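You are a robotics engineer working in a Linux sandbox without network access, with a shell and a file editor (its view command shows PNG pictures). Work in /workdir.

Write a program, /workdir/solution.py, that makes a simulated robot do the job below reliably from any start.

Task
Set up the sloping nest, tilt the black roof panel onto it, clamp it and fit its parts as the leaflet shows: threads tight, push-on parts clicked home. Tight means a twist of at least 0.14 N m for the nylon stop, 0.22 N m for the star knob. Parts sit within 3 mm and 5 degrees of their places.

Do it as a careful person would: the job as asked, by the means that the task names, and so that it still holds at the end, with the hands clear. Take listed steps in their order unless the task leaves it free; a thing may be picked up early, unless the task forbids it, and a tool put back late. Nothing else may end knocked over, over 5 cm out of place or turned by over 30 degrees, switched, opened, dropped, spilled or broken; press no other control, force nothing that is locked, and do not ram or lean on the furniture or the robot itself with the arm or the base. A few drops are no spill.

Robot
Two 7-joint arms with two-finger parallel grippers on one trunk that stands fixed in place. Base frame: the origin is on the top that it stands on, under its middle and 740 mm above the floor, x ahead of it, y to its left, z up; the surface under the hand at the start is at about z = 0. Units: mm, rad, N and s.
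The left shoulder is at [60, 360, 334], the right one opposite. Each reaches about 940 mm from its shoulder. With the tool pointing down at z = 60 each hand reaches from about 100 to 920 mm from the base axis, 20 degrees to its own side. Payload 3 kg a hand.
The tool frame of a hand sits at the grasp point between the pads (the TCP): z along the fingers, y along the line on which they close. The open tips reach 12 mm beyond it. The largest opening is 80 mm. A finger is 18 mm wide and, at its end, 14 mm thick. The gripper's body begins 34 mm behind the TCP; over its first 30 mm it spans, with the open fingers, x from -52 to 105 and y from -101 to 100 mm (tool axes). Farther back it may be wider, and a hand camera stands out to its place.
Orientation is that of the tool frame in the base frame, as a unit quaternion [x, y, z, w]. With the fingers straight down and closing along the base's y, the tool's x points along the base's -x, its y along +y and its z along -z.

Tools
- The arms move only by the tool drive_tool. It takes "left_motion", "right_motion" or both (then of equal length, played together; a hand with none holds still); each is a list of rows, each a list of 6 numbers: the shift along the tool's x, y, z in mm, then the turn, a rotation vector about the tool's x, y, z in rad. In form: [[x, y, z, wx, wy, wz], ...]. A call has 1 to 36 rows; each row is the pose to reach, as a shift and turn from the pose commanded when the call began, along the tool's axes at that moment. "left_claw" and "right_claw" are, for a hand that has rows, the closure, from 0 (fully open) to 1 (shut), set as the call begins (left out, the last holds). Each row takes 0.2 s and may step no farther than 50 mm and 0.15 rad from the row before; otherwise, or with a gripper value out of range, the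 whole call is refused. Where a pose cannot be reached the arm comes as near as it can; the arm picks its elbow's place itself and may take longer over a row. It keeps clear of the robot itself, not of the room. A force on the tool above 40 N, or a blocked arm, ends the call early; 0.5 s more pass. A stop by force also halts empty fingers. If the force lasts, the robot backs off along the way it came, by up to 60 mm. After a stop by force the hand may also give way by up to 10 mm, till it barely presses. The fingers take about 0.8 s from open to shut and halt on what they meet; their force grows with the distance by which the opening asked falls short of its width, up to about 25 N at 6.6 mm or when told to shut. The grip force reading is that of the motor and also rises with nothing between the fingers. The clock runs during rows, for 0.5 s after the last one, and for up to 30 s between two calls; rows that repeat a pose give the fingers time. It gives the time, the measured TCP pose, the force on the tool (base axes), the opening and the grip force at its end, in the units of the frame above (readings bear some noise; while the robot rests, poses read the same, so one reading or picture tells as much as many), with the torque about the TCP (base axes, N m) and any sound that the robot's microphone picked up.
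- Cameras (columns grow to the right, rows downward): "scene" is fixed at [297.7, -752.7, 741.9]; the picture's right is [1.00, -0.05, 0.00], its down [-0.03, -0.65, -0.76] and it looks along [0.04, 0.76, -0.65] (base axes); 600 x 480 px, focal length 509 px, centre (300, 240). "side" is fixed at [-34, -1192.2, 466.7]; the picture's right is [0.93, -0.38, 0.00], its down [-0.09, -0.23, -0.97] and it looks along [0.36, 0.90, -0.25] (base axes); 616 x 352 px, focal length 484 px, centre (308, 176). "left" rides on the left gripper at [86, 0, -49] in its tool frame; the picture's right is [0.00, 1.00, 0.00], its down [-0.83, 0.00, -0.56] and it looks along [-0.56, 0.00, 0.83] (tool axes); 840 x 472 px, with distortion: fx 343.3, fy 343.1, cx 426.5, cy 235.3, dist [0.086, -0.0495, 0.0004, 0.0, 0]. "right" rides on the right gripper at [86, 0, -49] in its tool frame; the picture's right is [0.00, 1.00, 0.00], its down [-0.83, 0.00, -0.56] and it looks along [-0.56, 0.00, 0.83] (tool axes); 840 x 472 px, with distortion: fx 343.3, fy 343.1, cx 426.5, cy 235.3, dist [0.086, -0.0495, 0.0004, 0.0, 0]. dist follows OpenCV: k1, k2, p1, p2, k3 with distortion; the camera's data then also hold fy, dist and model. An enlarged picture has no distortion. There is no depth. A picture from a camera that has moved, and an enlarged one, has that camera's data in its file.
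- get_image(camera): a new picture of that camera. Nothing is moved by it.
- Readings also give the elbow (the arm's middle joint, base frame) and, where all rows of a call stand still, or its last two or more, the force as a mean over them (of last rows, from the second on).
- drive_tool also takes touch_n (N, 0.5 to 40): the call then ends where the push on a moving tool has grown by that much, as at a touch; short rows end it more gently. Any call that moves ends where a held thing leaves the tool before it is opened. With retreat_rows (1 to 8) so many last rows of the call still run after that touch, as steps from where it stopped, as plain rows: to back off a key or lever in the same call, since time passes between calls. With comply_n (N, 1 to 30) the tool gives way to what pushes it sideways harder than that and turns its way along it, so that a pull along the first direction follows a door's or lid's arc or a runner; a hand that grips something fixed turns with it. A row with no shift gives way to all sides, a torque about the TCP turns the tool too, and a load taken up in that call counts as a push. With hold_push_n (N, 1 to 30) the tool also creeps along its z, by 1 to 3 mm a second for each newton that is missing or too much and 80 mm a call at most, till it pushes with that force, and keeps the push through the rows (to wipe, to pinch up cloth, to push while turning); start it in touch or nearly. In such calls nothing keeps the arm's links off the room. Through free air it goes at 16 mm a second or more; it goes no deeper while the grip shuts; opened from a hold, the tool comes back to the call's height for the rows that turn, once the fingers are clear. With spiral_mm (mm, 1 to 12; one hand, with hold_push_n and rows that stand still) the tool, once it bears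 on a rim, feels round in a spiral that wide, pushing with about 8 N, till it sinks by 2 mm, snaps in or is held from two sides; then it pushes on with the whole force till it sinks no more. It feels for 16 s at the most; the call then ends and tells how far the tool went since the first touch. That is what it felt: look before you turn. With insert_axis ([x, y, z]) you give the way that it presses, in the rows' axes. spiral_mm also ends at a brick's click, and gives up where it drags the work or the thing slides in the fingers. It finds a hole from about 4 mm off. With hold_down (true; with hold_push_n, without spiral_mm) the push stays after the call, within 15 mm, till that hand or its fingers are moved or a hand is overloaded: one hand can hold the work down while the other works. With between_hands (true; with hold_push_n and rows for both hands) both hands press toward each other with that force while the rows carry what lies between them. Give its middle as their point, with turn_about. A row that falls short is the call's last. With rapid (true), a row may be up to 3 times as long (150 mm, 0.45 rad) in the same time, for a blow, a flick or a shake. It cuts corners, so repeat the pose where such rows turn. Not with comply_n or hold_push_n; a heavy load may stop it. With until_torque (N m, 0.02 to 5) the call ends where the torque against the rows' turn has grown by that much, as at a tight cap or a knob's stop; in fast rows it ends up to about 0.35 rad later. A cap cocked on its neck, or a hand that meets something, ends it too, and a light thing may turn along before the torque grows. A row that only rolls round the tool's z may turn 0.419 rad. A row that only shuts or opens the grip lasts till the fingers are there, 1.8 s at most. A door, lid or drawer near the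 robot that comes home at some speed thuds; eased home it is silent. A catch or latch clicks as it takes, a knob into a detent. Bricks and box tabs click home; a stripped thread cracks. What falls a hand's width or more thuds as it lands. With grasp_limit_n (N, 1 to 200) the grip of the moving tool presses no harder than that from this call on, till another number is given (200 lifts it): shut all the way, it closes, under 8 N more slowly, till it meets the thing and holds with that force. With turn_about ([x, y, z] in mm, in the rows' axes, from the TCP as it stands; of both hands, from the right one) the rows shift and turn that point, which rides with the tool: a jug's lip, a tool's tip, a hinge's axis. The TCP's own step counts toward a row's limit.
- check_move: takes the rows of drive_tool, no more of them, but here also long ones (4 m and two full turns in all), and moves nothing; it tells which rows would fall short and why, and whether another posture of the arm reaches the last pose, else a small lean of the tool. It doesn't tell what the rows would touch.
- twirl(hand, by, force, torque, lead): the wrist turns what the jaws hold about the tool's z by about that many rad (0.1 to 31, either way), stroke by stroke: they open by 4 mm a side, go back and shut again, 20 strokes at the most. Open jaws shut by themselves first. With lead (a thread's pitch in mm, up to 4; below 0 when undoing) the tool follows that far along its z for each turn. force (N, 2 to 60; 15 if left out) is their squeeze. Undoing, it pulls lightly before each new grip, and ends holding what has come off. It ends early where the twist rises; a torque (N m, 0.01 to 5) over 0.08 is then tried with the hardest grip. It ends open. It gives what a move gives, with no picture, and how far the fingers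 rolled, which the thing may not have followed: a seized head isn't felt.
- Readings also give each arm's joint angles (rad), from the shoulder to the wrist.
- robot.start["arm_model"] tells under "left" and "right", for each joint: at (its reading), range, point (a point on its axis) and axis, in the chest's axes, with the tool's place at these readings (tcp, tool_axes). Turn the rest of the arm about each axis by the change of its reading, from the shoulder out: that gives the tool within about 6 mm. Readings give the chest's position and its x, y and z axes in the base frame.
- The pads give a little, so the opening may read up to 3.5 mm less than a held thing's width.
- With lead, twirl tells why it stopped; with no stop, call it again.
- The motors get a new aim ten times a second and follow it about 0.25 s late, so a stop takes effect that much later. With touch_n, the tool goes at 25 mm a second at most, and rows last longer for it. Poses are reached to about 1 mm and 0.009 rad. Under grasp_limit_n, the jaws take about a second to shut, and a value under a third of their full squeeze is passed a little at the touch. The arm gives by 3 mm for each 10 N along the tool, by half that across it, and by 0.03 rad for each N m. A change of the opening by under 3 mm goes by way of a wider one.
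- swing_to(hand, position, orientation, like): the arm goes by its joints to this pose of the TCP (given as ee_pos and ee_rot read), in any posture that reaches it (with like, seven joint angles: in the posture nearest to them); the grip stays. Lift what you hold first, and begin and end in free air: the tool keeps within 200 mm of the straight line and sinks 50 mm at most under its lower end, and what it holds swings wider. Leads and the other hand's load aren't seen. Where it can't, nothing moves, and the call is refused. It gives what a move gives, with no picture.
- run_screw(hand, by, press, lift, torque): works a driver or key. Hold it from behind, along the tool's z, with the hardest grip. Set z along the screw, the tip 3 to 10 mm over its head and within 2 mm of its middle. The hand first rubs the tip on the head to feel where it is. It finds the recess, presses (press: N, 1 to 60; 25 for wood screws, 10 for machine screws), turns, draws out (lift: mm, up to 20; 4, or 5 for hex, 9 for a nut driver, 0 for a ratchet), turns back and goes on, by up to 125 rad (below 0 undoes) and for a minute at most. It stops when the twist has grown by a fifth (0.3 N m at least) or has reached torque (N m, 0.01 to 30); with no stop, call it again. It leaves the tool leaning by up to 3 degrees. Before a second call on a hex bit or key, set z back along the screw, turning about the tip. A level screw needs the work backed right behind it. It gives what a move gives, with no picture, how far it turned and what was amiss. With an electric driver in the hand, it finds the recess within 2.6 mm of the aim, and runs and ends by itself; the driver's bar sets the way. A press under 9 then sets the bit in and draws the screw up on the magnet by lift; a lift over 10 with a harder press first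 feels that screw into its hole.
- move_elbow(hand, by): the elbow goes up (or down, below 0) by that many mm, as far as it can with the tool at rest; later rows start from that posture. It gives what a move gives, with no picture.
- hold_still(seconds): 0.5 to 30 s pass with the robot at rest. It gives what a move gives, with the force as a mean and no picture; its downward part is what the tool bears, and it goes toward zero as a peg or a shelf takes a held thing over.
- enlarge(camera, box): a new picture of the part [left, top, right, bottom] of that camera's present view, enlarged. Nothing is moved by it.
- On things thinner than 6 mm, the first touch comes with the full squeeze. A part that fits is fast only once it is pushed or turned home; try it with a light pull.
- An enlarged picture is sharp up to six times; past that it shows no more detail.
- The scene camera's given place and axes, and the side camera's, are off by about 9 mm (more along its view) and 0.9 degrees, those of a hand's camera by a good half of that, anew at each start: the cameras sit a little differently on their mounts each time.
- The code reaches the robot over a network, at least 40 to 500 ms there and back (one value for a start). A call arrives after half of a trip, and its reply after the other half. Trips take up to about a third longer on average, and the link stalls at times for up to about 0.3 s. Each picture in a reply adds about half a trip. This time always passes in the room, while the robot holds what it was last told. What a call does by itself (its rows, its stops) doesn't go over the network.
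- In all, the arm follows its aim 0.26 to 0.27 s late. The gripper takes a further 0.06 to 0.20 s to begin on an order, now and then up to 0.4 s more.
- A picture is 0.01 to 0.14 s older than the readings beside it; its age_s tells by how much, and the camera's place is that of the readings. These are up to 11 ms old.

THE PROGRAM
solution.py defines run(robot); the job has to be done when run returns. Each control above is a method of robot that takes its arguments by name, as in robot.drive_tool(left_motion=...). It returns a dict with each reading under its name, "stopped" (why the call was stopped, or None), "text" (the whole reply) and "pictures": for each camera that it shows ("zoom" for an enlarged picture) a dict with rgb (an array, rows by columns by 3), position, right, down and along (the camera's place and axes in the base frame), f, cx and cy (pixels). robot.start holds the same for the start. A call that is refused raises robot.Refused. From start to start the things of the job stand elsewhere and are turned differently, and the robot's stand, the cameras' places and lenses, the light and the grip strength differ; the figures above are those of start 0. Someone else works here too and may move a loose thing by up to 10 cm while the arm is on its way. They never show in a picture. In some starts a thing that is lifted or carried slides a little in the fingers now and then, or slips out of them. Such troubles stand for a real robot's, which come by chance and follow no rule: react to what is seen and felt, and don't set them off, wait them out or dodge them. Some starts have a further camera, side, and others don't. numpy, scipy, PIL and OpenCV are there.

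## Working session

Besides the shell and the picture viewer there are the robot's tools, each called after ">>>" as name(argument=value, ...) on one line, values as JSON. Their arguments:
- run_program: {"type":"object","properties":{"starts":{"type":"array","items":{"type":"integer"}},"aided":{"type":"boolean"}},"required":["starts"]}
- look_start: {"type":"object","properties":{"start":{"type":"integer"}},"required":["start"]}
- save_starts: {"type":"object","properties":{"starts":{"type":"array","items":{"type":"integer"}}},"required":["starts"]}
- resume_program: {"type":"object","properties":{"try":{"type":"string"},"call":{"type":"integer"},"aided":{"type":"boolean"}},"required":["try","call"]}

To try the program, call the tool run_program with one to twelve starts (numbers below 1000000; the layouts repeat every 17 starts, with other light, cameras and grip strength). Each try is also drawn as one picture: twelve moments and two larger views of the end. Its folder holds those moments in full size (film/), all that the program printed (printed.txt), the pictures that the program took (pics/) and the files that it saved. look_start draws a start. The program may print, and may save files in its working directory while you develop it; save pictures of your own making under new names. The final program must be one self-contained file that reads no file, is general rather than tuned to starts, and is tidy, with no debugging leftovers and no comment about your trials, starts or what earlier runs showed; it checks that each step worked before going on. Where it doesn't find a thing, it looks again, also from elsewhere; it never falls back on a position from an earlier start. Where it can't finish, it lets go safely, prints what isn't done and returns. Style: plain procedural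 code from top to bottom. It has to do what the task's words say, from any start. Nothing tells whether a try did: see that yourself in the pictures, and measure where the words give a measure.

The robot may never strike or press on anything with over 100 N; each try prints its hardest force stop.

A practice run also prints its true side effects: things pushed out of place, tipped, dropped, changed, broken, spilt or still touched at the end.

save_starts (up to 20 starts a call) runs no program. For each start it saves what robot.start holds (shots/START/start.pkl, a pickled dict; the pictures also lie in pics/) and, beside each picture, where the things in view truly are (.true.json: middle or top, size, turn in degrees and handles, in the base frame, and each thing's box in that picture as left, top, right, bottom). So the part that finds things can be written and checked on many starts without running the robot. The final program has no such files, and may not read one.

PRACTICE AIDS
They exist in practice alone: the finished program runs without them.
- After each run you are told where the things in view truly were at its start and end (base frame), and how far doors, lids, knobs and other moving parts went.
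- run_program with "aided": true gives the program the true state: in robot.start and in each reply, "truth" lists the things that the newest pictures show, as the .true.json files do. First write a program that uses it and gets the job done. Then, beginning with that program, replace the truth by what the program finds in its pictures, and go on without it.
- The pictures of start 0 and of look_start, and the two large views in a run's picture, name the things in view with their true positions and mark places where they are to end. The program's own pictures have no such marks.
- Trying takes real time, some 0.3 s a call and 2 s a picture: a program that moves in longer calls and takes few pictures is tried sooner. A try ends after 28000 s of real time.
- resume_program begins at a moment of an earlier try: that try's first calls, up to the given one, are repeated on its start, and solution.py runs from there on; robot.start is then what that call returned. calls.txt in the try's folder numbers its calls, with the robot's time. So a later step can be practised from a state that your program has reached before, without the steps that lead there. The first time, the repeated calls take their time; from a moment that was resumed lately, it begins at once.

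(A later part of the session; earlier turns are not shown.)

```bash
cd /workdir && cat src/2_shapes.py src/8_panel.py src/9_run.py src/debug.py src/t_all.py src/t_stress.py
```

```text
# ---------------------------------------------------------------- shapes

def solid(rings, spacing=3.0, foot=True, weight=1.0):
    """A convex body through stacked anticlockwise rings: samples on its edges, and its faces."""
    rings = np.array(rings, float)
    onward = np.roll(rings, -1, 1)
    walls = unit(np.cross(onward[:-1] - rings[:-1], rings[1:] - rings[:-1]))
    lid = np.tile(unit(rings[-1].mean(0) - rings[0].mean(0)), (1, rings.shape[1], 1))
    faces = np.concatenate([-lid, walls, lid])
    first = 0 if foot else 1
    tails = np.concatenate([rings[first:], rings[:-1]]).reshape(-1, 3)
    edges = np.concatenate([onward[first:], rings[1:]]).reshape(-1, 3) - tails
    face_a = np.concatenate([faces[first:-1], walls]).reshape(-1, 3)
    face_b = np.concatenate([faces[first + 1:], np.roll(walls, 1, 1)]).reshape(-1, 3)
    length = norm(edges, axis=1)
    count = np.ceil(length / spacing).astype(int)
    i = np.repeat(np.arange(len(tails)), count)
    share = np.concatenate([(np.arange(n) + 0.5) / n for n in count])[:, None]
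    normals = np.concatenate([walls.reshape(-1, 3), -lid[0, :1], lid[0, :1]])
    anchors = np.concatenate([rings[:-1].reshape(-1, 3), rings[0, :1], rings[-1, :1]])
    return dict(point=tails[i] + share * edges[i], way=unit(edges)[i], face_a=face_a[i], face_b=face_b[i],
                weight=weight * (length / count / spacing)[i], corners=rings.reshape(-1, 3),
                normals=normals, offsets=(normals * anchors).sum(1))


def block(x0, x1, y0, y1, z0, z1, **options):
    (x0, x1), (y0, y1) = sorted((x0, x1)), sorted((y0, y1))
    return solid([[(x0, y0, z), (x1, y0, z), (x1, y1, z), (x0, y1, z)] for z in (z0, z1)], **options)


def lathe(profile, x=0, y=0, sides=24, lobes=0.0, pose=np.eye(4), **options):
    """A turned body from (radius, height) pairs; lobes makes it a six-pointed star."""
    a = np.arange(sides) * 2 * np.pi / sides
    wave = lobes * np.cos(6 * a)
    return solid([moved(pose, np.c_[x + (r + wave) * np.cos(a), y + (r + wave) * np.sin(a), np.full(sides, z)])
                  for r, z in profile], **options)


def circle(radius, z, x=0, y=0):
    """The rim of a hole or inlay, in an upper face or, at z = 0, in the underside."""
    return lathe([(radius, z), (radius, z + 0.1)], x, y, foot=False, pose=np.eye(4) if z else DOWN)


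def pin(x, y, radius, z0, z1):
    return lathe([(radius, z0), (radius, z1 - 1.2), (radius - 1, z1)], x, y, 12, foot=False, weight=0.4)


def shape(*solids):
    whole = {key: np.concatenate([s[key] for s in solids]) for key in ("point", "way", "face_a", "face_b", "weight")}
    whole["sharp"] = (whole["face_a"] * whole["face_b"]).sum(1) < 0.8
    whole["cloud"] = whole["point"][np.unique(np.round(whole["point"] / 4), axis=0, return_index=True)[1]]
    whole["middle"] = (whole["point"].min(0) + whole["point"].max(0)) / 2
    whole["size"] = norm(whole["cloud"] - whole["middle"], axis=1).max()
    whole["inner"] = 0.7 * whole["cloud"] + 0.3 * whole["middle"]
    whole["solids"] = solids
    return whole


def outside(body, points):
    """How far points are outside a convex body; below 0 inside it."""
    return (points @ body["normals"].T - body["offsets"]).max(1)


def nest_shape():
    """x runs up the slope, y to the left and z off the plate, from midway between the pad pins."""
    solids = [block(-133.8, 124.6, -204, 204, -10, 0, spacing=8, foot=False),
              block(-128.2, -111.8, -42.7, 42.7, 0, 0.3, foot=False)]
    for s in (-1, 1):
        for x in (-60, 60):
            solids += [lathe([(11.8, 0), (11.8, 5.3)], x, s * 110, 6, foot=False), pin(x, s * 110, 4, 5.3, 16)]
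        solids += [lathe([(12, 0), (12, 5.2)], -117.7, s * 70), pin(-117.7, s * 70, 4, 5.2, 15.5),
                   block(-13.7, 13.7, s * 162, s * 202.6, 0, 35.1),
                   pin(0, s * 176, 4, 35.1, 60.1), pin(0, s * 194, 2.5, 35.1, 43.7)]
    return shape(*solids)


def panel_shape():
    """Axes as the panel lies on the nest, from the middle of its underside."""
    solids = [block(-105, 105, -160, 160, 0, 4, spacing=8, weight=0),
              block(-89.4, -74.7, -30.4, 30.4, 4, 4.4, foot=False), block(-52, -14, -30, 30, 4, 6, foot=False),
              block(22, 72, -56, 58, 4, 6, foot=False), pin(47, 36, 5, 6, 16.6), pin(47, 16, 2.5, 6, 13.4)]
    for s in (-1, 1):
        solids += [block(-105, 105, s * 152.3, s * 160, 0, 6, spacing=8),
                   block(s * 97.3, s * 105, -152.3, 152.3, 0, 6, spacing=8),
                   block(-90, 90, s * 98.2, s * 100.2, 4, 21, spacing=6, foot=False, weight=0.5),
                   block(-90, 90, s * 119.8, s * 121.8, 4, 21, spacing=6, foot=False, weight=0.5),
                   block(-19, 72, s * 91, s * 95, 4, 9, weight=0),
                   lathe([(9, 4), (9, 6)], -72, s * 66, foot=False),
                   pin(-72, s * 66, 4, 6, 16), pin(-74, s * 110, 3, 6, 16), pin(-33, s * 17, 3, 6, 15)]
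    return shape(*solids)


NEST = nest_shape()
NEST_RISE = shift(0, 0, 112.4) @ turn("y", -30)  # from the nest's footprint to its plate
PANEL = panel_shape()
PANEL_PLACE = shift(-0.4, 0, 27.6)
BEARER_HEIGHT = 35

# From the nest's footprint: the bench, the wall behind it, the leaflet on its stand and the nest's foot.
BENCH = block(-2000, 2000, -2000, 2000, -500, 0, spacing=4000)
WALL = block(390, 900, -2000, 2000, 0, 2000, spacing=4000)
LEAFLET = solid([[(x, y, z) for x, z in ((165, 0), (165, 112), (345, 395), (600, 395), (600, 0))]
                 for y in (-235, 235)], spacing=12)
NEST_FOOT = shape(block(-108, 122, -190, 190, 0, 12, spacing=6), block(90, 100, -165, 165, 0, 150, spacing=6))

# The foot of the robot's post, and the columns of its two arms.
POST = shape(lathe([(48, 0), (48, 40)], spacing=6), block(-60, 60, -28, 28, 88, 112, spacing=6))
TRUNK = [*POST["solids"], *[block(-95, 85, y - 95, y + 95, 0, 25, spacing=20) for y in (-360, 360)],
         *[lathe([(72, 0), (58, 400)], 60, y, 12, spacing=20) for y in (-360, 360)]]

# Balls (x, y, z, radius) round the post and the columns, which the robot will not enter.
KEPT_FREE = np.array([(4 - 0.31 * z, 0, z, 52) for z in range(0, 700, 50)]
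                     + [(60, y, z, r) for y in (-360, 360) for z, r in ((30, 99), (85, 99), (135, 99), (230, 72))])
SELF_MARGIN = 14  # how near the robot lets its moving links come to each other

# Tool frame: the gripper's body, wrist and its nose, counterweight, camera and camera boom as x, y and z ranges.
HAND_BODY = [(-20, 20, -102, 102, -108, -34), (-44, 44, -30, 30, -165, -104), (-27, 27, -88, 88, -158, -104),
             (-52, -20, -18, 18, -92, -54), (66, 105, -17, 17, -94, -56), (20, 70, -8, 8, -104, -74)]

ROUND = range(0, 360, 15)
PITCH = 1.25  # of the studs' threads
BENCH_COLOUR = (-52, 25, 0.08, 0.3, 0)

# A part's origin is where its underside meets its place; the fingers close along its x.
#   colour: hue and its spread, least and most saturation (against the nest's grey), least lightness
#   grip: the y at which the fingers hold it, and the heights that they may choose from, best first
#   alike: the turns about z that leave it the same
#   entry: how far above its place it first meets anything
#   snaps, torque: whether it clicks home, and the twist (N m) that tightens its thread
KINDS = {
    "rest pad": dict(
        shape=shape(lathe([(14, 0), (14, 20), (12.2, 22)]), circle(4.6, 0)),
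        colour=(-26, 11, 0.35, 3, 0), grip=(0, (16, 24)), alike=ROUND, entry=11, snaps=True),
    "nylon stop": dict(
        shape=shape(lathe([(12, 0), (12, 48.8), (9.2, 52)]), circle(4.6, 0)),
        colour=(-55, 70, 0.02, 0.24, 0.85), grip=(0, (26, 38, 51)), alike=ROUND, entry=11, torque=0.2),
    "clamp bar": dict(
        shape=shape(block(-11, 11, -20, 26, 0, 14), block(-11, 11, -28, -20, 0, 14), circle(4.8, 14),
                    circle(3.3, 14, y=18), circle(5.4, 0), circle(3.9, 0, y=18)),
        colour=(-84, 14, 0.3, 3, 0), grip=(-1, (15, 19)), alike=(0,), entry=26),
    "star knob": dict(
        shape=shape(lathe([(9.2, 0), (9.2, 17)]), circle(6, 29.2), circle(4.6, 0),
                    lathe([(15.9, 17), (15.9, 27.6), (14.4, 29.1)], sides=48, lobes=-1.5)),
        colour=(-3, 12, 0.3, 3, 0), grip=(0, (25, 31)), alike=range(0, 360, 60), entry=12, torque=0.3),
    "rail buffer": dict(
        shape=shape(lathe([(8, 0), (8, 32), (6, 34)]), circle(3.6, 0)),
        colour=(-144, 25, 0.3, 3, 0), grip=(0, (30, 36)), alike=ROUND, entry=16, snaps=True),
    "rail slider": dict(
        shape=shape(block(-8, 8, -22, 22, 0, 14.2), block(-6, 6, -11.6, 11.6, 14.2, 36, foot=False)),
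        colour=(-55, 70, 0.02, 0.24, 0.85), grip=(0, (31, 38)), alike=(0, 180), entry=16),
    "drain spout": dict(
        shape=shape(lathe([(9.5, 0), (9.5, 16)]), lathe([(6.2, 16), (6.2, 21)]), lathe([(7.5, 21), (6.1, 27)]),
                    lathe([(7.5, 27), (5.9, 34)]), circle(4.2, 34), circle(4.6, 0)),
        colour=(125, 35, 0.15, 3, 0), grip=(0, (15.5, 20.5)), alike=ROUND, entry=11, snaps=True),
    "motor": dict(
        shape=shape(block(-22, 22, -28, 20, 0, 27.8), lathe([(15.3, 27.8), (15.3, 32.2)]),
                    lathe([(16, 28), (16, 82), (14, 84)], pose=shift(0, 0, 16) @ turn("x", 90), foot=False),
                    lathe([(6, 84), (6, 88)], pose=shift(0, 0, 16) @ turn("x", 90), foot=False),
                    circle(5.6, 0), circle(3.4, 0, y=-20)),
        colour=(0, 180, 0, 0.13, 0), grip=(-16, (17, 27)), alike=(0,), entry=12, snaps=True),
    "control box": dict(
        shape=shape(block(-17, 17, -28, 28, 0, 22), circle(3.6, 0, y=-17), circle(3.6, 0, y=17),
                    *[block(-13, 13, y - 1, y + 1, 22, 22.6, foot=False, weight=0.3) for y in range(-21, 22, 6)]),
        colour=(-58, 35, 0.08, 0.35, 0), grip=(0, (16, 24)), alike=(0, 180), entry=10, snaps=True),
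}

# The leaflet's steps on the nest and on the panel: each part with its place there.
NEST_STEPS = ([("rest pad", shift(x, y, 5.8)) for x in (60, -60) for y in (110, -110)]
              + [("nylon stop", shift(-117.7, y, 5.8)) for y in (70, -70)])
CLAMP_STEPS = ([("clamp bar", turn("z", side) @ shift(0, 176, 35.1)) for side in (0, 180)]
               + [("star knob", shift(0, y, 49.1)) for y in (176, -176)])
PANEL_STEPS = ([("rail buffer", shift(-74, y, 6)) for y in (110, -110)]
               + [("rail slider", shift(-43.4, y, 6) @ turn("z", 90)) for y in (110, -110)]
               + [("drain spout", shift(-72, y, 6)) for y in (66, -66)]
               + [("motor", shift(47, 36, 6)), ("control box", shift(-33, 0, 6))])


# ---------------------------------------------------------------- the panel

# One finger on the motor's dowel and one on the high edge: the firm hold that is nearest to the panel's middle.
PANEL_GRASP = shift(44, 19, 6.3) @ turn("y", 6) @ turn("z", -90) @ DOWN @ shift(0, 30.5, -12)
PANEL_WIDTH = 61


def panel_in_place(pictures):
    """Measures the panel's pose on the nest; tells whether it lies where it should."""
    place = job["nest"] @ PANEL_PLACE
    pose, support = fit_panel([place], pictures, (5, 5, 5, 2, 2, 2))
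    log('   panel', _show(inv(place) @ pose), round(support, 2))
    if support < 0.6:
        return False
    job["panel"] = pose
    return np.less(apart(pose, place), (2.5, 1.5)).all()


def lift_panel(hand):
    """Takes hold of the panel and lifts it a little; tells whether it is in the hand."""
    goal = job["panel"] @ PANEL_GRASP
    make_room(hand, job["nest"] @ PANEL_PLACE @ PANEL_GRASP)
    set_fingers(hand, PANEL_WIDTH + SPARE)
    postures, slack = postures_for(hand, [hover(goal)])
    if slack[0] < 0 or not travel(hand, postures[0]):
        raise RuntimeError("the roof panel is out of reach")
    pose, support = fit_panel([job["panel"]], [photograph(hand)], (2, 2, 1, 0.3, 0.3, 1))
    if support < 0.55 or not reach(hand, pose @ PANEL_GRASP @ shift(0, 0, -15), pace=5, touch_n=6):
        return False
    drive(hand, pose @ PANEL_GRASP @ shift(0, 0, 2), 1.5, touch_n=2.5)
    log('   panel touch', _show(inv(pose @ PANEL_GRASP) @ tool(hand)))
    if apart(tool(hand), pose @ PANEL_GRASP)[0] < 3.5:
        set_fingers(hand, 0)
    if abs(opening(hand) - PANEL_WIDTH) > 3:
        return False
    return drive(hand, pose @ shift(0, 0, 15), 3, PANEL_GRASP) and holding(hand)


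def carry_panel(hand):
    """Turns and tilts the held panel beside the nest, then brings it over the pads; tells whether it got there."""
    start, nest = tool(hand) @ inv(PANEL_GRASP), job["nest"]
    aside, (_, left, height) = nest @ shift(60, 430, 80), moved(inv(nest), start[:3, 3])
    if left < 200:
        way = [(shift(*nest[:3, 2] * max(0, 80 - height)) @ start, 5)]
    else:
        way = [(frame(start[:3, :3], (*aside[:2, 3], 100)), 10), (aside, 18), (nest @ shift(60, 0, 80), 14)]
    way.append((nest @ shift(6, 0, 72), 10))
    return all(drive(hand, pose, pace, PANEL_GRASP) and holding(hand) for pose, pace in way)


def lay_panel(hand):
    """Lowers the held panel between the clamp posts onto the pads and against the stops."""
    place, expected = job["nest"] @ PANEL_PLACE, tool(hand) @ inv(PANEL_GRASP)
    pose, support = fit_panel([expected], [photograph(hand, moved(expected, PANEL["cloud"]))], (2, 2, 2, 2, 2, 2))
    log('   panel in hand', _show(inv(expected) @ pose), support)
    grasp = inv(pose) @ tool(hand) if support > 0.55 else PANEL_GRASP
    reach(hand, place @ shift(3, 0, 36) @ grasp, 0.7, 6)
    drive(hand, place @ shift(2.5, 0, 4), 3, grasp, touch_n=4)
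    drive(hand, place @ shift(0.3, 0, 2), 1, grasp, touch_n=4)
    drive(hand, place @ shift(0, 0, -3), 1, grasp, touch_n=6)
    log('   panel down', _show(inv(place) @ tool(hand) @ inv(grasp)))


def place_panel():
    """Tilts the panel onto the nest and sees that it lies against the stops."""
    hand = "left"
    for _ in range(6):
        carried = lift_panel(hand) and carry_panel(hand)
        if carried:
            lay_panel(hand)
        elif holding(hand):
            lower(hand)
        set_fingers(hand, PANEL_WIDTH + SPARE)
        drive(hand, hover(tool(hand)), 12)
        if carried:
            job["panel"] = job["nest"] @ PANEL_PLACE
            if panel_in_place(nest_views()):
                return
        print('panel again', carried)
        find_panel()
    raise RuntimeError("the roof panel could not be laid on the nest")


# ---------------------------------------------------------------- the job

def begin(robot):
    start = robot.start
    job.clear()
    job.update(robot=robot, readings=start, nest=None, panel=None, loose=[], fitted=[], lost_at=None,
               heard=dict(snap=0, pop=0), grey={}, shut={}, failed=[], dice=np.random.default_rng(0),
               arm={hand: read_arm(start, hand) for hand in HANDS},
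               mount_error={hand: np.eye(4) for hand in HANDS})
    job["mount"] = {hand: inv(tool(hand)) @ camera_pose(start["pictures"][hand]) for hand in HANDS}
    job["lens"] = {hand: dict(f=picture["f"], cx=picture["cx"], cy=picture["cy"], size=picture["rgb"].shape[1::-1])
                   for hand, picture in start["pictures"].items()}


def build():
    """Goes through the leaflet's steps, and looks the finished module over."""
    find_nest()
    calibrate()
    find_panel()
    survey()
    for kind, place in NEST_STEPS:
        fit(kind, job["nest"] @ place)
    place_panel()
    for kind, place in CLAMP_STEPS:
        fit(kind, job["nest"] @ place)
    if not panel_in_place(nest_views()):
        raise RuntimeError("the roof panel shifted while it was clamped")
    for kind, place in PANEL_STEPS:
        fit(kind, job["panel"] @ place)
    pictures = nest_views()
    if not panel_in_place(pictures):
        raise RuntimeError("the roof panel shifted while its parts were fitted")
    if unclicked() > 0:
        raise RuntimeError("a push-on part popped out and did not click home again")
    for part in job["fitted"]:
        if part["kind"] != "rest pad" and height_seen(part, pictures) != 0:
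            print(f"Not confirmed at the last look: a {part['kind']}.")


def stand_clear(hand):
    """Puts down whatever a hand still holds, and takes the arm out of the way."""
    if holding(hand):
        lower(hand)
        set_fingers(hand, opening(hand) + 2 * SPARE)
        drive(hand, hover(tool(hand)), 12)
    if job["nest"] is not None:
        travel(hand, parked(hand, job["nest"][:3, 3])[0])


def run(robot):
    begin(robot)
    try:
        build()
        print("The module is built.")
    except (RuntimeError, robot.Refused) as trouble:
        steps = [kind for kind, _ in NEST_STEPS + CLAMP_STEPS + PANEL_STEPS][len(job["fitted"]):]
        print(f"Not finished: {trouble}. Not fitted: {', '.join(steps) or 'nothing'}.")
    for hand in sorted(HANDS, key=holding, reverse=True):
        stand_clear(hand)

# ---- development logging
import pickle, sys, time
np.set_printoptions(precision=2, suppress=True, linewidth=200)
_log = open('log.txt', 'w'); _n = [0, 0]
def log(*a): print(*a, file=_log, flush=True)
def _stack():
    f = sys._getframe(2); names = []
    while f and f.f_code.co_name != 'run':
        if not f.f_code.co_name.startswith(('<', '_')): names.append(f.f_code.co_name)
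        f = f.f_back
    return '/'.join(names[:4][::-1])
_command, _photograph, _can_reach = command, photograph, can_reach
def can_reach(hand, goal):
    _n[1] += 1; t = ask('check_move', **rows_through(hand, line_to(hand, goal, 15)))['text']
    if 'fall short' in t: log(_n[1], _stack(), 'CANNOT', [l for l in t.split('\n') if 'short' in l], _show(goal), joints(hand))
    return 'fall short' not in t
def command(name, **a):
    hand = a.get('hand') or ('left' if 'left_motion' in a else 'right')
    _n[1] += 1
    try: r = _command(name, **a)
    except Exception as e:
        log(_n[1], _stack(), name, 'REFUSED', e, np.array(a.get('position', 0)), np.array(a.get('like', 0))); _n[1] -= 1; raise
    ex = [l[:110] for l in r['text'].split('\n') if not l.startswith(('time_s', 'left_', 'right_', 'chest', 'left j', 'right j', 'stops so', 'head pan'))]
    T = tool(hand)
    log(_n[1], r['time_s'], _stack(), hand[0], {k: (round(v, 2) if isinstance(v, float) else v) for k, v in a.items() if not isinstance(v, (list, str))} or '', T[:3, 3], 'F', (T[:3, :3].T @ r[hand + '_contact_force']).round(1), 'M', T[:3, :3].T @ r[hand + '_wrist_torque'], 'w', r[hand + '_width'], r[hand + '_grip_force'], ex or '')
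    return r
def photograph(hand, *a):
    p = _photograph(hand, *a); _n[0] += 1; _n[1] += 1
    d = {k: v for k, v in p.items() if k not in ('tone', 'fingers', 'rgb')}
    d['png'] = cv2.imencode('.png', p['rgb'])[1]; d['stack'] = _stack(); d['call'] = _n[1]
    d['job'] = {k: v for k, v in job.items() if k not in ('robot', 'readings')}
    d['job']['readings'] = {k: v for k, v in job['readings'].items() if k != 'pictures'}
    pickle.dump(d, open('p%03d.pkl' % _n[0], 'wb')); log(_n[1], 'PIC', _n[0], _stack())
    return p
_ask = ask
def ask(name, **a):
    r = _ask(name, **a)
    if name in ('enlarge', 'check_move') and 'heard' in r['text']: log('   HEARD in', name, r['text'][-100:])
    return r
def _show(v):
    if isinstance(v, np.ndarray) and v.shape == (4, 4):
        return '<%s %s>' % (v[:3, 3].round(1), Rotation.from_matrix(v[:3, :3]).as_euler('xyz', degrees=True).round(1))
    if isinstance(v, dict): return '{%s %s}' % (v.get('kind', ''), _show(v['pose'])) if 'pose' in v else '{%s %s cost %.1f grasp %s q%s}' % (_show(v['part']), v['hand'], v['cost'], _show(v['grasp']), v['posture']) if 'part' in v else '{..}'
    if isinstance(v, (list, tuple)): return '(' + ', '.join(_show(x) for x in v[:6]) + ')'
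    return str(round(v, 2) if isinstance(v, float) else v)
def _trace(name):
    f = globals()[name]
    def _g(*a, **k):
        t = time.process_time(); r = f(*a, **k); log('  =', name, _show(r), '%.1fs' % (time.process_time() - t)); return r
    globals()[name] = _g
import warnings; warnings.filterwarnings('ignore', message='Gimbal')
for _name in TRACE: _trace(_name)
TRACE=['fit_panel','plan_direct','plan_any','plan_askew','plan_strokes','confirm','discover']

TRACE=['fit_panel','plan_direct','plan_any','plan_askew','plan_strokes','confirm','plan_rest']
P_PICK,P_NEST,PANEL_DROP=0.4,0.1,True
_S={}
class _Proxy:
    def __init__(s,r): s.r=r
    def __getattr__(s,n): return getattr(s.r,n)
    def enlarge(s,**a):
        r=s.r.enlarge(**a); _S['truth']=r.get('truth'); return r
def _truth(kind):
    t=_S.get('truth') or []
    if isinstance(t,dict): t=t.get('things') or [x for v in t.values() for x in (v if isinstance(v,list) else v.get('things',[]))]
    log('   TRUTH',[{k:v for k,v in x.items() if k in('centre','size','yaw','tilt')} for x in t if isinstance(x,dict) and kind in x.get('name','')])
def _drop(hand,up,tilt,aside):
    r=_S['rng']; a=r.uniform(0,6.28); T=tool(hand)
    drive(hand,shift(*r.normal(size=2)*aside,up)@T@from_row(np.r_[0,0,0,np.radians(tilt)*np.array([np.cos(a),np.sin(a),0])]),15)
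    set_fingers(hand,opening(hand)+12); set_fingers(hand,0); _S['armed']=False
    log('   DROP',_S['kind'],tool(hand)[:3,3],job['heard'][-1:])
_pick,_carry,_fit,_begin,_survey,_carry_panel=pick,carry,fit,begin,survey,carry_panel
def begin(robot):
    _begin(robot); job['robot']=_Proxy(robot); _S['rng']=np.random.default_rng(int(abs(robot.start['left_ee_pos'][0])*10)); _S['kind']='x'
def survey():
    m=missing(); n=len(job['loose']); t=time.process_time(); _survey()
    if len(m)<5: log('   SURVEY',m,'%.0fs'%(time.process_time()-t),[(_show(p),round(p['match'],2)) for p in job['loose'][n:]]); _truth(_S['kind'])
def pick(plan):
    ok=_pick(plan)
    if ok and _S['armed'] and _S['rng'].random()<P_PICK:
        _drop(plan['hand'],_S['rng'].uniform(10,110),_S['rng'].uniform(10,35),3); job['lost_at']=middle_of(plan['part']); print('drop',_S['kind']); return False
    return ok
def carry(hand,*a):
    r=_carry(hand,*a)
    if r is not None and _S['armed'] and _S['rng'].random()<P_NEST:
        _drop(hand,50,0,20); print('drop over nest',_S['kind']); return None
    return r
def carry_panel(hand):
    if PANEL_DROP and 'panel' not in _S:
        _S['panel']=1; T=tool(hand); drive(hand,shift(0,0,_S['rng'].uniform(0,50))@T,10)
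        set_fingers(hand,70); set_fingers(hand,0); log('   DROP panel'); return False
    return _carry_panel(hand)
def fit(kind,place):
    _S.update(armed=True,kind=kind)
    try: _fit(kind,place)
    except RuntimeError as e:
        print('GAVE UP',e); log('   GAVE UP',e)
        for h in sorted(HANDS,key=holding,reverse=True): stand_clear(h)
```

```bash
cd /workdir && cat src/6_grasps.py
```

```text
# ---------------------------------------------------------------- planning a grasp

SPARE = 10  # how much wider than a part the fingers open
SPARE_CRAMPED = 6
BARRED = 1000  # the least cost of a way that is not open
# Twists of the upper arm and the forearm: relaxed, with the elbow swung aside, and with the wrist flipped over.
RELAXED = [(0, 0)]
SWUNG = RELAXED + [(0.7, 0), (1.3, 0), (-0.7, 0)]
CONTORTED = SWUNG + [(0, 2.6), (0.5, 2.6), (-0.5, -2.6)]


def hover(pose):
    """Where the tool waits and looks before it goes down to a pose."""
    return shift(*40 * ground(pose[:3, 3])[:3, 2]) @ pose @ shift(0, 0, -30)


def hover_over(kind, place):
    """Where a held part waits before it goes into its place."""
    return shift(0, 0, 25) @ place @ shift(0, 0, KINDS[kind]["entry"] + 10)


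def grasp_on(kind, yaw=0, tilt=0, height=0):
    """The tool's pose in the frame of a part that it holds."""
    y, heights = KINDS[kind]["grip"]
    return shift(0, y, max(height, heights[0] + min(abs(tilt) / 7, 3))) @ turn("z", 90 + yaw) @ turn("y", 180 + tilt)


def yaw_of(grasp):
    return np.degrees(np.arctan2(-grasp[1, 1], -grasp[0, 1]))


def askew(grasp):
    """Whether the fingers hold a part otherwise than by its sides."""
    return abs(grasp[2, 1]) > 0.15


def load_box(kind, grasp):
    """The x, y and z ranges that a held part takes up in the tool's frame."""
    points = moved(inv(grasp), KINDS[kind]["shape"]["point"])
    return np.c_[points.min(0), points.max(0)].ravel()


def load_of(kind, grasp):
    """A close box round a held part, and its pose in the tool's frame."""
    axes = turn("z", yaw_of(grasp))
    return load_box(kind, axes), inv(grasp) @ axes


def width_of(kind, grasp):
    return np.ptp(load_box(kind, grasp)[2:4])


def suits_hand(kind, grasp):
    """Whether a part in a grasp keeps clear of the gripper's body and its camera."""
    return box_gaps(HAND_BODY, moved(inv(grasp), KINDS[kind]["shape"]["cloud"])).min() > 3


def finger_gap(part, goal, width):
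    """How near the open fingers come to a part on their way in to a goal."""
    cloud, way_in = moved(part["pose"], KINDS[part["kind"]]["shape"]["cloud"]), (hover(goal) - goal)[:3, 3]
    passed = np.concatenate([cloud - share * way_in for share in (0, 0.12, 0.25, 0.4)])
    return box_gaps(finger_boxes(width)[:2], moved(inv(goal), passed)).min()


def off_ground(pose):
    """A tool pose lifted as far as the fingertips need to clear the surface under them."""
    surface = ground(pose[:3, 3])
    lowest = moved(inv(surface) @ pose, [(-9, 0, 12), (9, 0, 12)])[:, 2].min()
    return shift(*surface[:3, 2] * max(0, 2.5 - lowest)) @ pose


def way_gap(goal, start, width, around):
    """The least gap that a hand leaves on its way in to a goal, up to 20 mm."""
    gap = 20
    for share in (0, 0.3, 0.6, 1, 0.15, 0.45, 0.8):
        if gap > 1.5:
            gap = min(gap, hand_gap(goal + share * (start - goal), width, around, tips=2.5))
    return gap


def approaches(hand, goals, hovers, width, ignored=None, manners=SWUNG):
    """For ways in from hovering poses to goals: the posture to hover in, and the way's cost."""
    goals, hovers, around = np.array(goals), np.array(hovers), surroundings(ignored)
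    gaps = np.array([way_gap(goal, start, width, around) for goal, start in zip(goals, hovers)])
    best, costs = np.zeros((len(goals), 7)), 2.0 * BARRED - gaps
    for manner in manners:
        i = np.flatnonzero((gaps > 1.5) & (costs > 1.5))
        if len(i):
            postures, slack = postures_for(hand, hovers[i], manner)
            finals, final_slack = solve(hand, goals[i], postures)
            others = parked(other(hand), wrist_of(goals[i]))
            room = np.minimum(arm_gaps(hand, postures, others, around), arm_gaps(hand, finals, others, around))
            slack = np.where(np.abs(finals - postures).max(1) < 0.8, np.minimum(slack, final_slack), -1)
            cost = (12 / np.clip(room, 1, 40) + 0.15 / np.clip(slack, 0.01, 0.5) + 0.8 * norm(manner)
                    + 0.05 * np.abs(postures - joints(hand)).max(1))
            lack = np.maximum(1.5 - room, 0) + 200 * np.maximum(0.04 - slack, 0)
            cost = np.where(lack > 0, BARRED + lack, cost)
            better = cost < costs[i]
            best[i[better]], costs[i[better]] = postures[better], cost[better]
    return best, costs + 10 / np.maximum(gaps, 1)


def taking(hand, part, goals, width, manners=SWUNG):
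    """The approaches to tool poses on the bench; those like one that has failed cost more."""
    postures, costs = approaches(hand, goals, [hover(goal) for goal in goals], width, part, manners)
    return postures, costs + [repeats(hand, goal) for goal in goals]


def placing(hand, kind, places, grasps):
    """The approaches to places with a part in some grasps; for a thread, a straight or cramped wrist costs more."""
    goals = [place @ grasp for place, grasp in zip(places, grasps)]
    hovers = [hover_over(kind, place) @ grasp for place, grasp in zip(places, grasps)]
    postures, costs = approaches(hand, goals, hovers, width_of(kind, grasps[0]) + SPARE)
    if "torque" in KINDS[kind]:
        squared = [place @ grasp_on(kind, yaw_of(grasp)) for place, grasp in zip(places, grasps)]
        screwing, slack = solve(hand, squared, postures)
        costs += 3 * (np.abs(screwing[:, 5]) < 0.3) + 4 * (slack < 0.15)
    return postures, costs + [repeats(hand, goal) for goal in goals]


def repeats(hand, goal):
    return sum(3 for by, pose in job["failed"] if by == hand and np.less(apart(goal, pose), (25, 22)).all())


def plan_direct(parts, place, most=10):
    """The best way, if any costs less than most, to take one of some parts straight to a place."""
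    kind, best = parts[0]["kind"], None
    alike, heights = KINDS[kind]["alike"], KINDS[kind]["grip"][1]
    yaws = sorted({(yaw + flip) % 360 for yaw in alike for flip in (0, 180)})
    for tilt, height, hand in product((0, -15, 15, -30, 30), heights, HANDS):
        extra = abs(tilt) / 30 + 0.4 * heights.index(height) + effort(hand, place[:3, 3]) / 1000
        if most < extra + 3:
            continue
        grasps = [grasp_on(kind, yaw, tilt, height) for yaw in yaws]
        width = width_of(kind, grasps[0]) + SPARE
        ends = placing(hand, kind, [place] * len(yaws), grasps)[1]
        ends = extra + np.array([min(ends[yaws.index((yaw + step) % 360)] for step in alike) for yaw in yaws])
        for part in parts:
            if part["pose"][2, 2] > 0.7 and ends.min() + 1.1 < most:
                postures, costs = taking(hand, part, [part["pose"] @ grasp for grasp in grasps], width)
                i = np.argmin(costs + ends)
                if costs[i] + ends[i] < most:
                    most = costs[i] + ends[i]
                    best = dict(part=part, hand=hand, grasp=grasps[i], skew=np.eye(4), width=width, posture=postures[i],
                                direct=True, cost=most)
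    return best


def drawn_grasp(part, draw):
    """The grasp for some drawn numbers, and its skew: how far out of square the fingers are until they shut."""
    yaw, tilt, height, along, roll, twist = draw
    length = 0.35 * np.abs(load_box(part["kind"], grasp_on(part["kind"], yaw))[:2]).min()
    grasp = shift(*turn("z", yaw)[:3, 1] * along * length) @ grasp_on(part["kind"], yaw, tilt, height)
    return inv(part["pose"]) @ off_ground(part["pose"] @ grasp), turn("xz", (roll, twist))


def plan_any(part, rounds):
    """The best way, if any, to take a part at all; it draws grasps at random, then again round the best ones."""
    kind, best, least = part["kind"], None, BARRED
    alike, heights = KINDS[kind]["alike"], KINDS[kind]["grip"][1]
    surface = ground(middle_of(part))
    least_tilt = max(0, lean(part["pose"], surface) - 50)
    tipped, tilt_cost = (180, 0.15) if least_tilt else (50, 0.05)
    low, high = np.array([(-tipped, tipped), (heights[0], heights[-1] + 2), (-1, 1), (-12, 12), (-10, 10)]).T
    hands = sorted(HANDS, key=lambda hand: effort(hand, middle_of(part)))
    for crosswise, hand in product((0,) if alike is ROUND else (0, 90), hands):
        yaws = [yaw + flip + crosswise for yaw in alike for flip in (0, 180)
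                if abs((inv(surface) @ part["pose"] @ grasp_on(kind, yaw + crosswise))[2, 1]) < 0.14]
        width = width_of(kind, grasp_on(kind, crosswise)) + SPARE_CRAMPED
        if not yaws or width > 80 or least < 5:
            continue
        draws = np.c_[job["dice"].choice(yaws, 700), job["dice"].uniform(low, high, (700, 5))]
        for _ in range(rounds):
            grasps, skews = np.array([drawn_grasp(part, draw) for draw in draws]).swapaxes(0, 1)
            usable = [lean(part["pose"] @ grasp, DOWN) < 55 and suits_hand(kind, grasp) for grasp in grasps]
            if not any(usable):
                break
            draws, grasps, skews = draws[usable], grasps[usable], skews[usable]
            goals = part["pose"] @ grasps @ skews
            postures, costs = taking(hand, part, goals, width, CONTORTED)
            costs += (np.abs(draws) - (0, least_tilt, heights[0], 0, 0, 0)) @ (0, tilt_cost, 0.05, 0.5, 0.06, 0.04)
            costs += [2 * max(0, 1.5 - finger_gap(part, goal, width)) for goal in goals]
            i = np.argmin(costs)
            if costs[i] < least:
                least = costs[i]
                best = dict(part=part, hand=hand, grasp=grasps[i], skew=skews[i], width=width, posture=postures[i],
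                            direct=False, cost=least)
            if costs[i] < 6:
                break
            draws = draws[np.argsort(costs)]
            best_of_each_yaw = np.sort(np.unique(draws[:, 0], return_index=True)[1])
            draws = np.repeat(np.r_[draws[:8], draws[best_of_each_yaw[:14]]], 8, 0)
            scatter = np.outer(np.arange(len(draws)) % 8 / 5, (5, 1.5, 0.4, 3, 5))
            draws[:, 1:] = np.clip(job["dice"].normal(draws[:, 1:], scatter), low, high)
    return best


def plan_askew(part):
    """The best way, if any, to take a part by its ends or corners, as when it has rolled against something."""
    kind, best, least = part["kind"], None, BARRED
    middle = frame(ground(middle_of(part))[:3, :3], middle_of(part))
    for heading, hand in product(range(0, 180, 10), HANDS):
        ways = np.array(list(product((0, 180), range(-45, 46, 15), (0, -4, 4), (2, 6))))
        goals = [off_ground(middle @ turn("yz", (180 + tilt, heading + flip)) @ shift(aside, 0, -back))
                 for flip, tilt, aside, back in ways]
        grasps = inv(part["pose"]) @ goals
        width = width_of(kind, grasps[0]) + SPARE_CRAMPED
        if width <= 80:
            postures, costs = taking(hand, part, goals, width, CONTORTED)
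            costs += np.abs(ways) @ (0, 0.04, 0.3, 0.2) + width / 5 + [BARRED * (not suits_hand(kind, g)) for g in grasps]
            i = np.argmin(costs)
            if costs[i] < least:
                least = costs[i]
                best = dict(part=part, hand=hand, grasp=grasps[i], skew=np.eye(4), width=width, posture=postures[i],
                            direct=False, cost=least)
    return best


def plan_pick(parts, place):
    """How to take one of some parts: straight to its place if that can be done, or else to be set down first."""
    plans = (plan_any(part, rounds) or plan_askew(part) for rounds in (6, 30, 30) for part in parts)
    return plan_direct(parts, place) or next(filter(None, plans), None)


def open_spots():
    """Some places on the bench, far apart, that have room around them and that both hands reach well."""
    spots, taken = grid((1, 0, 0), 240, (0, 1, 0), 420, 20) + (400, -120, 0), surroundings()[0] * (1, 1, 0)
    room = np.array([norm(taken - spot, axis=1).min() for spot in spots])
    x, y, _ = moved(NEST_RISE @ inv(job["nest"]), spots).T
    merit = np.where((room < 45) | ((x > -140) & (y > -240)), -np.inf, np.minimum(room, 120))
    for hand in HANDS:
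        distance = norm(spots[:, :2] - job["arm"][hand]["point"][0, :2], axis=1)
        merit -= 0.7 * np.abs(distance - np.clip(distance, 340, 720))
    chosen = []
    while len(chosen) < 5 and merit.max() > -np.inf:
        chosen.append(spots[merit.argmax()])
        merit[norm(spots - chosen[-1], axis=1) < 70] = -np.inf
    return chosen


def releases(kind, grasp):
    """Ways to let a held part go, upright first: its pose then, perhaps leaning a little, and the one it drops into."""
    if askew(grasp):
        poses = [resting(kind, turn("y", 180 + tilt) @ inv(grasp)) for tilt in (0, -15, 15, -30, 30, -45, 45)]
        return [[min(poses, key=lambda pose: round(moved(pose, KINDS[kind]["shape"]["middle"])[2]))] * 2]
    tilt, ways = lean(grasp, DOWN), []
    axis = np.copysign(1, grasp[2, 0]) * grasp[:3, 1]  # tipping the part about it brings the hand upright
    for quarter, share in product((0, 90, 180), (0, 0.3, 0.6)):
        rest = resting(kind, from_row(np.r_[0, 0, 0, -np.radians(quarter) * axis]))
        points = moved(rest, KINDS[kind]["shape"]["point"])
        footing = np.ptp(points[points[:, 2] < 1] @ np.cross(axis, (0, 0, 1)))
        safe = share * min(50, np.degrees(np.arctan(footing / points[:, 2].max())))
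        if safe <= abs(tilt - quarter) < safe + 70:
            angle = quarter + np.sign(tilt - quarter) * safe
            ways.append((resting(kind, from_row(np.r_[0, 0, 0, -np.radians(angle) * axis])), rest))
    return ways


def can_right(part, grasp):
    """Whether a hand could take a part that is laid down from a grasp by its sides and near its top, to turn it up."""
    tilt, (up_x, up_y) = lean(part["pose"], np.eye(4)) - 48, part["pose"][2, :2]
    yaw = np.degrees(np.arctan2(up_x, -up_y)) if askew(grasp) else yaw_of(grasp)
    grasps = [grasp_on(part["kind"], yaw + flip, side * tilt) for flip, side in product((0, 180), (-1, 1))]
    goals, width = [off_ground(part["pose"] @ grasp) for grasp in grasps], width_of(part["kind"], grasps[0]) + SPARE
    return any(taking(hand, None, goals, width)[1].min() < 6 for hand in HANDS)


def plan_rest(hand, kind, grasp, place):
    """How to set a held part down for a better grasp: the part as it will lie, the tool's pose and a posture; or None."""
    fallback, spots, cloud = None, open_spots(), surroundings()[0]
    for release, rest in releases(kind, grasp):
        for spot in spots:
            seats = [shift(*spot) @ turn("z", heading) for heading in range(0, 360, 30)]
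            goals = [off_ground(seat @ release @ grasp) for seat in seats]
            postures, costs = taking(hand, None, goals, width_of(kind, grasp) + SPARE)
            usable = [i for i in np.argsort(costs) if costs[i] < 8
                      and box_gaps([load_box(kind, np.eye(4))], moved(inv(seats[i] @ rest), cloud)).min() > 15]
            for i in usable[:1 if len(KINDS[kind]["alike"]) > 2 else None]:
                part = dict(kind=kind, pose=seats[i] @ rest)
                fallback = fallback or (part, goals[i], postures[i])
                if plan_direct([part], place, 8) if rest[2, 2] > 0.7 else can_right(part, grasp):
                    return part, goals[i], postures[i]
        if fallback:
            break
    return fallback


def plan_strokes(hand, kind, place):
    """The turns about a stud, from as its part is held, between which the hand has room; None if it has all round."""
    arm, around, rolls = job["arm"][hand], surroundings(), np.arange(-180, 181, 15)
    goals = np.array([place @ turn("z", -roll) @ grasp_on(kind) for roll in rolls])
    seeds = joints(hand) + np.outer(np.radians(rolls), np.eye(7)[6]) * (arm["axis"][6] @ arm["tool"][:3, 2])
    postures, slack = solve(hand, goals, seeds)
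    room = np.minimum(arm_gaps(hand, postures, joints(other(hand)), around),
                      [hand_gap(goal, width_of(kind, grasp_on(kind)) + SPARE, around, tips=2.5) for goal in goals])
    if room[slack > 0].min(initial=99) > 6 and (slack > 0.1).mean() > 0.75:
        return None
    room = np.where(np.abs(postures - seeds)[:, 6] < 2, np.minimum(room, 60 * slack), -99)
    for least, steps in ((6, 8), (6, 4), (2, 4), (-np.inf, 2)):
        spans = [room[i:i + steps + 1].min() for i in range(len(rolls) - steps)]
        first = np.argmax(np.minimum(spans, 20) - np.abs(rolls[:-steps]) / 100)
        if spans[first] > least:
            break
    return rolls[first], rolls[first + steps]
```

```bash
cd /workdir && cat dev/t6.py && cat dev/ed.py && cat dev/ev.py && ls v | head -50
```

```text
exec(open('/workdir/dev/off.py').read().split("if __name__")[0])
import time
base=pickle.load(open('/workdir/dev/job2.pkl','rb'))
PANEL_PLACE = shift(-0.7, 0, 27.8)
def world(s):
    f='/workdir/dev/job%d.pkl'%s
    if os.path.exists(f): job.update(pickle.load(open(f,'rb')))
    else:
        job.update(base); T=truth(s); c=[t for t in T if 'panel' in t['name']][0]['centre']
        job['nest']=shift(c[0]+35,c[1]-355,0)@NEST_RISE; job['panel']=shift(c[0],c[1],35)@turn('z',90)
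        job['loose']=[dict(kind=t['name'],pose=shift(*t['centre'][:2],0)@turn('z',t['yaw']+{'clamp bar':-90,'star knob':30}.get(t['name'],0))) for t in T if t['name'] in KINDS]
    job.update(fitted=[],failed=[],dice=np.random.default_rng(0))
    for h in HANDS: job['readings'][h+'_joint angles']=parked(h,(900,0,0))[0]
def go(hand,q,goal,w,load=None):
    job['readings'][hand+'_width']=w; t=''
    for h,p in ((other(hand),parked(other(hand),wrist_of(goal))[0]),(hand,q)):
        if np.abs(joints(h)-p).max()>(0.2 if h!=hand else 0):
            t0=time.time(); r=plan_route(h,p,load if h==hand else None); job['readings'][h+'_joint angles']=p
            t+='!NOROUTE'+h if r is None else '~%d/%.0fs'%(len(r),time.time()-t0) if len(r)>3 or time.time()-t0>3 else ''
    return t
#MAIN
for s in map(int,sys.argv[1:]):
    world(s)
    out=[]; t0=time.time()
    for steps in (NEST_STEPS,CLAMP_STEPS,PANEL_STEPS):
        if steps is CLAMP_STEPS: job['panel']=job['nest']@PANEL_PLACE
        for kind,place in steps:
            place=(job['panel'] if steps is PANEL_STEPS else job['nest'])@place
            txt=kind.split()[-1][:3]+':'
            for k in range(3):
                parts=[p for p in job['loose'] if p['kind']==kind]
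                if not parts: break
                plan=plan_pick(parts,place); direct=plan and plan['direct']
                if not plan: txt+='NOPICK%s'%parts[0]['pose'][:2,3].round(); forget(parts[0]); break
                part,hand,grasp,q=(plan[k] for k in ('part','hand','grasp','posture'))
                txt+=go(hand,q,part['pose']@grasp,plan['width']); forget(part)
                txt+=hand[0].upper()+('%.0f'%lean(grasp,DOWN) if lean(grasp,DOWN)>1 else '')+('(%.0f)'%plan['cost'] if plan['cost']>7 else '')+('f' if abs(q[4])>2 else '')
                if direct:
                    pl=[place@turn('z',a) for a in KINDS[kind]['alike']]; qs,c=placing(hand,kind,pl,[grasp]*len(pl)); i=c.argmin()
                    txt+=go(hand,qs[i],pl[i]@grasp,30,load_of(kind,grasp))
                    if 'torque' in KINDS[kind]:
                        y=np.degrees(np.arctan2(-grasp[1,1],-grasp[0,1])); st=plan_strokes(hand,kind,pl[i]@turn('z',y)@shift(0,0,5)); txt+=('[%d,%d]'%st if st else '')+'q%.2f'%qs[i][5]
                    break
                rest=plan_rest(hand,kind,grasp,place)
                if not rest: txt+='NOREST'; break
                txt+=go(hand,rest[2],rest[1],30,load_of(kind,grasp))
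                txt+=">%s"%rest[0]["pose"][:2,3].round().astype(int); job["loose"].append(rest[0])
            else: txt+='FAIL'
            if 'torque' in KINDS[kind] or not re.fullmatch(r'...:([LR]\d*)?',txt): out.append(txt)
            job['fitted'].append(dict(kind=kind,pose=place))
    print(s,job['nest'][:2,3].round(),' '.join(out),'%.0fs'%(time.time()-t0),flush=True)
def sub(f,a,b):
    f='/workdir/src/'+f if '/' not in f else f
    s=open(f).read(); assert s.count(a)==1,(f,a,s.count(a)); open(f,'w').write(s.replace(a,b))
def subdef(f,name,new):
    import re
    f='/workdir/src/'+f; s=open(f).read()
    m=re.search(r'^def %s\(.*?(?=\n\n\n|\n*\Z)'%name,s,re.S|re.M); assert m,name
    open(f,'w').write(s[:m.start()]+new.strip('\n')+s[m.end():])
"""one line per pick attempt that did not end in a clean fit"""
import sys,re,glob
for run in sys.argv[1:]:
  for d in sorted(glob.glob('/workdir/runs/'+run)):
    L=open(d+'/log.txt').read().split('\n'); print('==',d.split('/')[-1])
    idx=[i for i,l in enumerate(L) if re.match(r'  = plan_(direct|any|askew) \{',l)]+[len(L)]
    for a,b in zip(idx,idx[1:]):
        seg=L[a:b]; m=re.match(r'  = plan_(\w+) \{\{(.*?) <(.*?)>\} (\w+) cost (\S+) grasp <(.*?)> q(.*?)\}',seg[0])
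        ev=[]
        for l in seg[1:]:
            w=l.split()
            if 'CANNOT' in l: ev.append('%s CANNOT %s'%(w[0],l.split('CANNOT')[1][:150].split(']')[0]))
            elif 'confirm None' in l: ev.append('gone')
            elif 'REFUSED' in l: pass
            elif 'stopped in' in l and not re.search('insert|set_down/drive|lay_panel|lift_panel/drive',l): ev.append('%s %s %s'%(w[0],w[2][-22:],l.split('hand):')[1][:32] if 'hand):' in l else l.split('stopped in')[1][:60]))
            elif 'held thing left' in l: ev.append('%s %s LEFT'%(w[0],w[2][-22:]))
            elif 'short' in l: ev.append('%s %s short'%(w[0],w[2][-22:]))
            elif 'spiral_mm' in l: ev.append('spiral')
            if 'thud' in l or 'crack' in l: ev.append(w[0]+' thud')
            if l.startswith('   in hand'):
                v=[float(x) for x in re.findall(r'-?\d+\.?\d*',l)]
                if max(map(abs,v))>3.5: ev.append('slid %s'%v)
            if l.startswith('   seen') and 'build' not in ''.join(seg[:seg.index(l)][-8:]) and l is next(x for x in seg if x.startswith('   seen')):
                mm=re.search(r'(>|None) (\S+) ',l)
                if float(mm.group(2))<0.65: ev.append('seen '+mm.group(2))
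        if 'set_down' in seg[1]: ev=ev and ev+['(rest)']; seg=seg[:2]
        elif not any('PIC' in l and 'pick' in l for l in seg) and not any('CANNOT' in e for e in ev): ev.append('NOTRAVEL')
        if any('set_down' in l for l in seg[2:]): ev.append('relay')
        if ev and ev!=['spiral'] or (ev and '-s' in sys.argv):
            print(re.sub(r'\s+',' ','%s %s %s %s %s c%s: %s'%(seg[1].split()[0],m.group(1)[0],m.group(2).split()[-1],[round(float(x)) for x in re.findall(r'-?\d+\.?\d*',m.group(3))],m.group(4)[0],m.group(5),'; '.join(ev))).replace(', ',','))
a.png
b.png
c.png
d.png
scenes0.png
scenes1.png
scenes2.png
```

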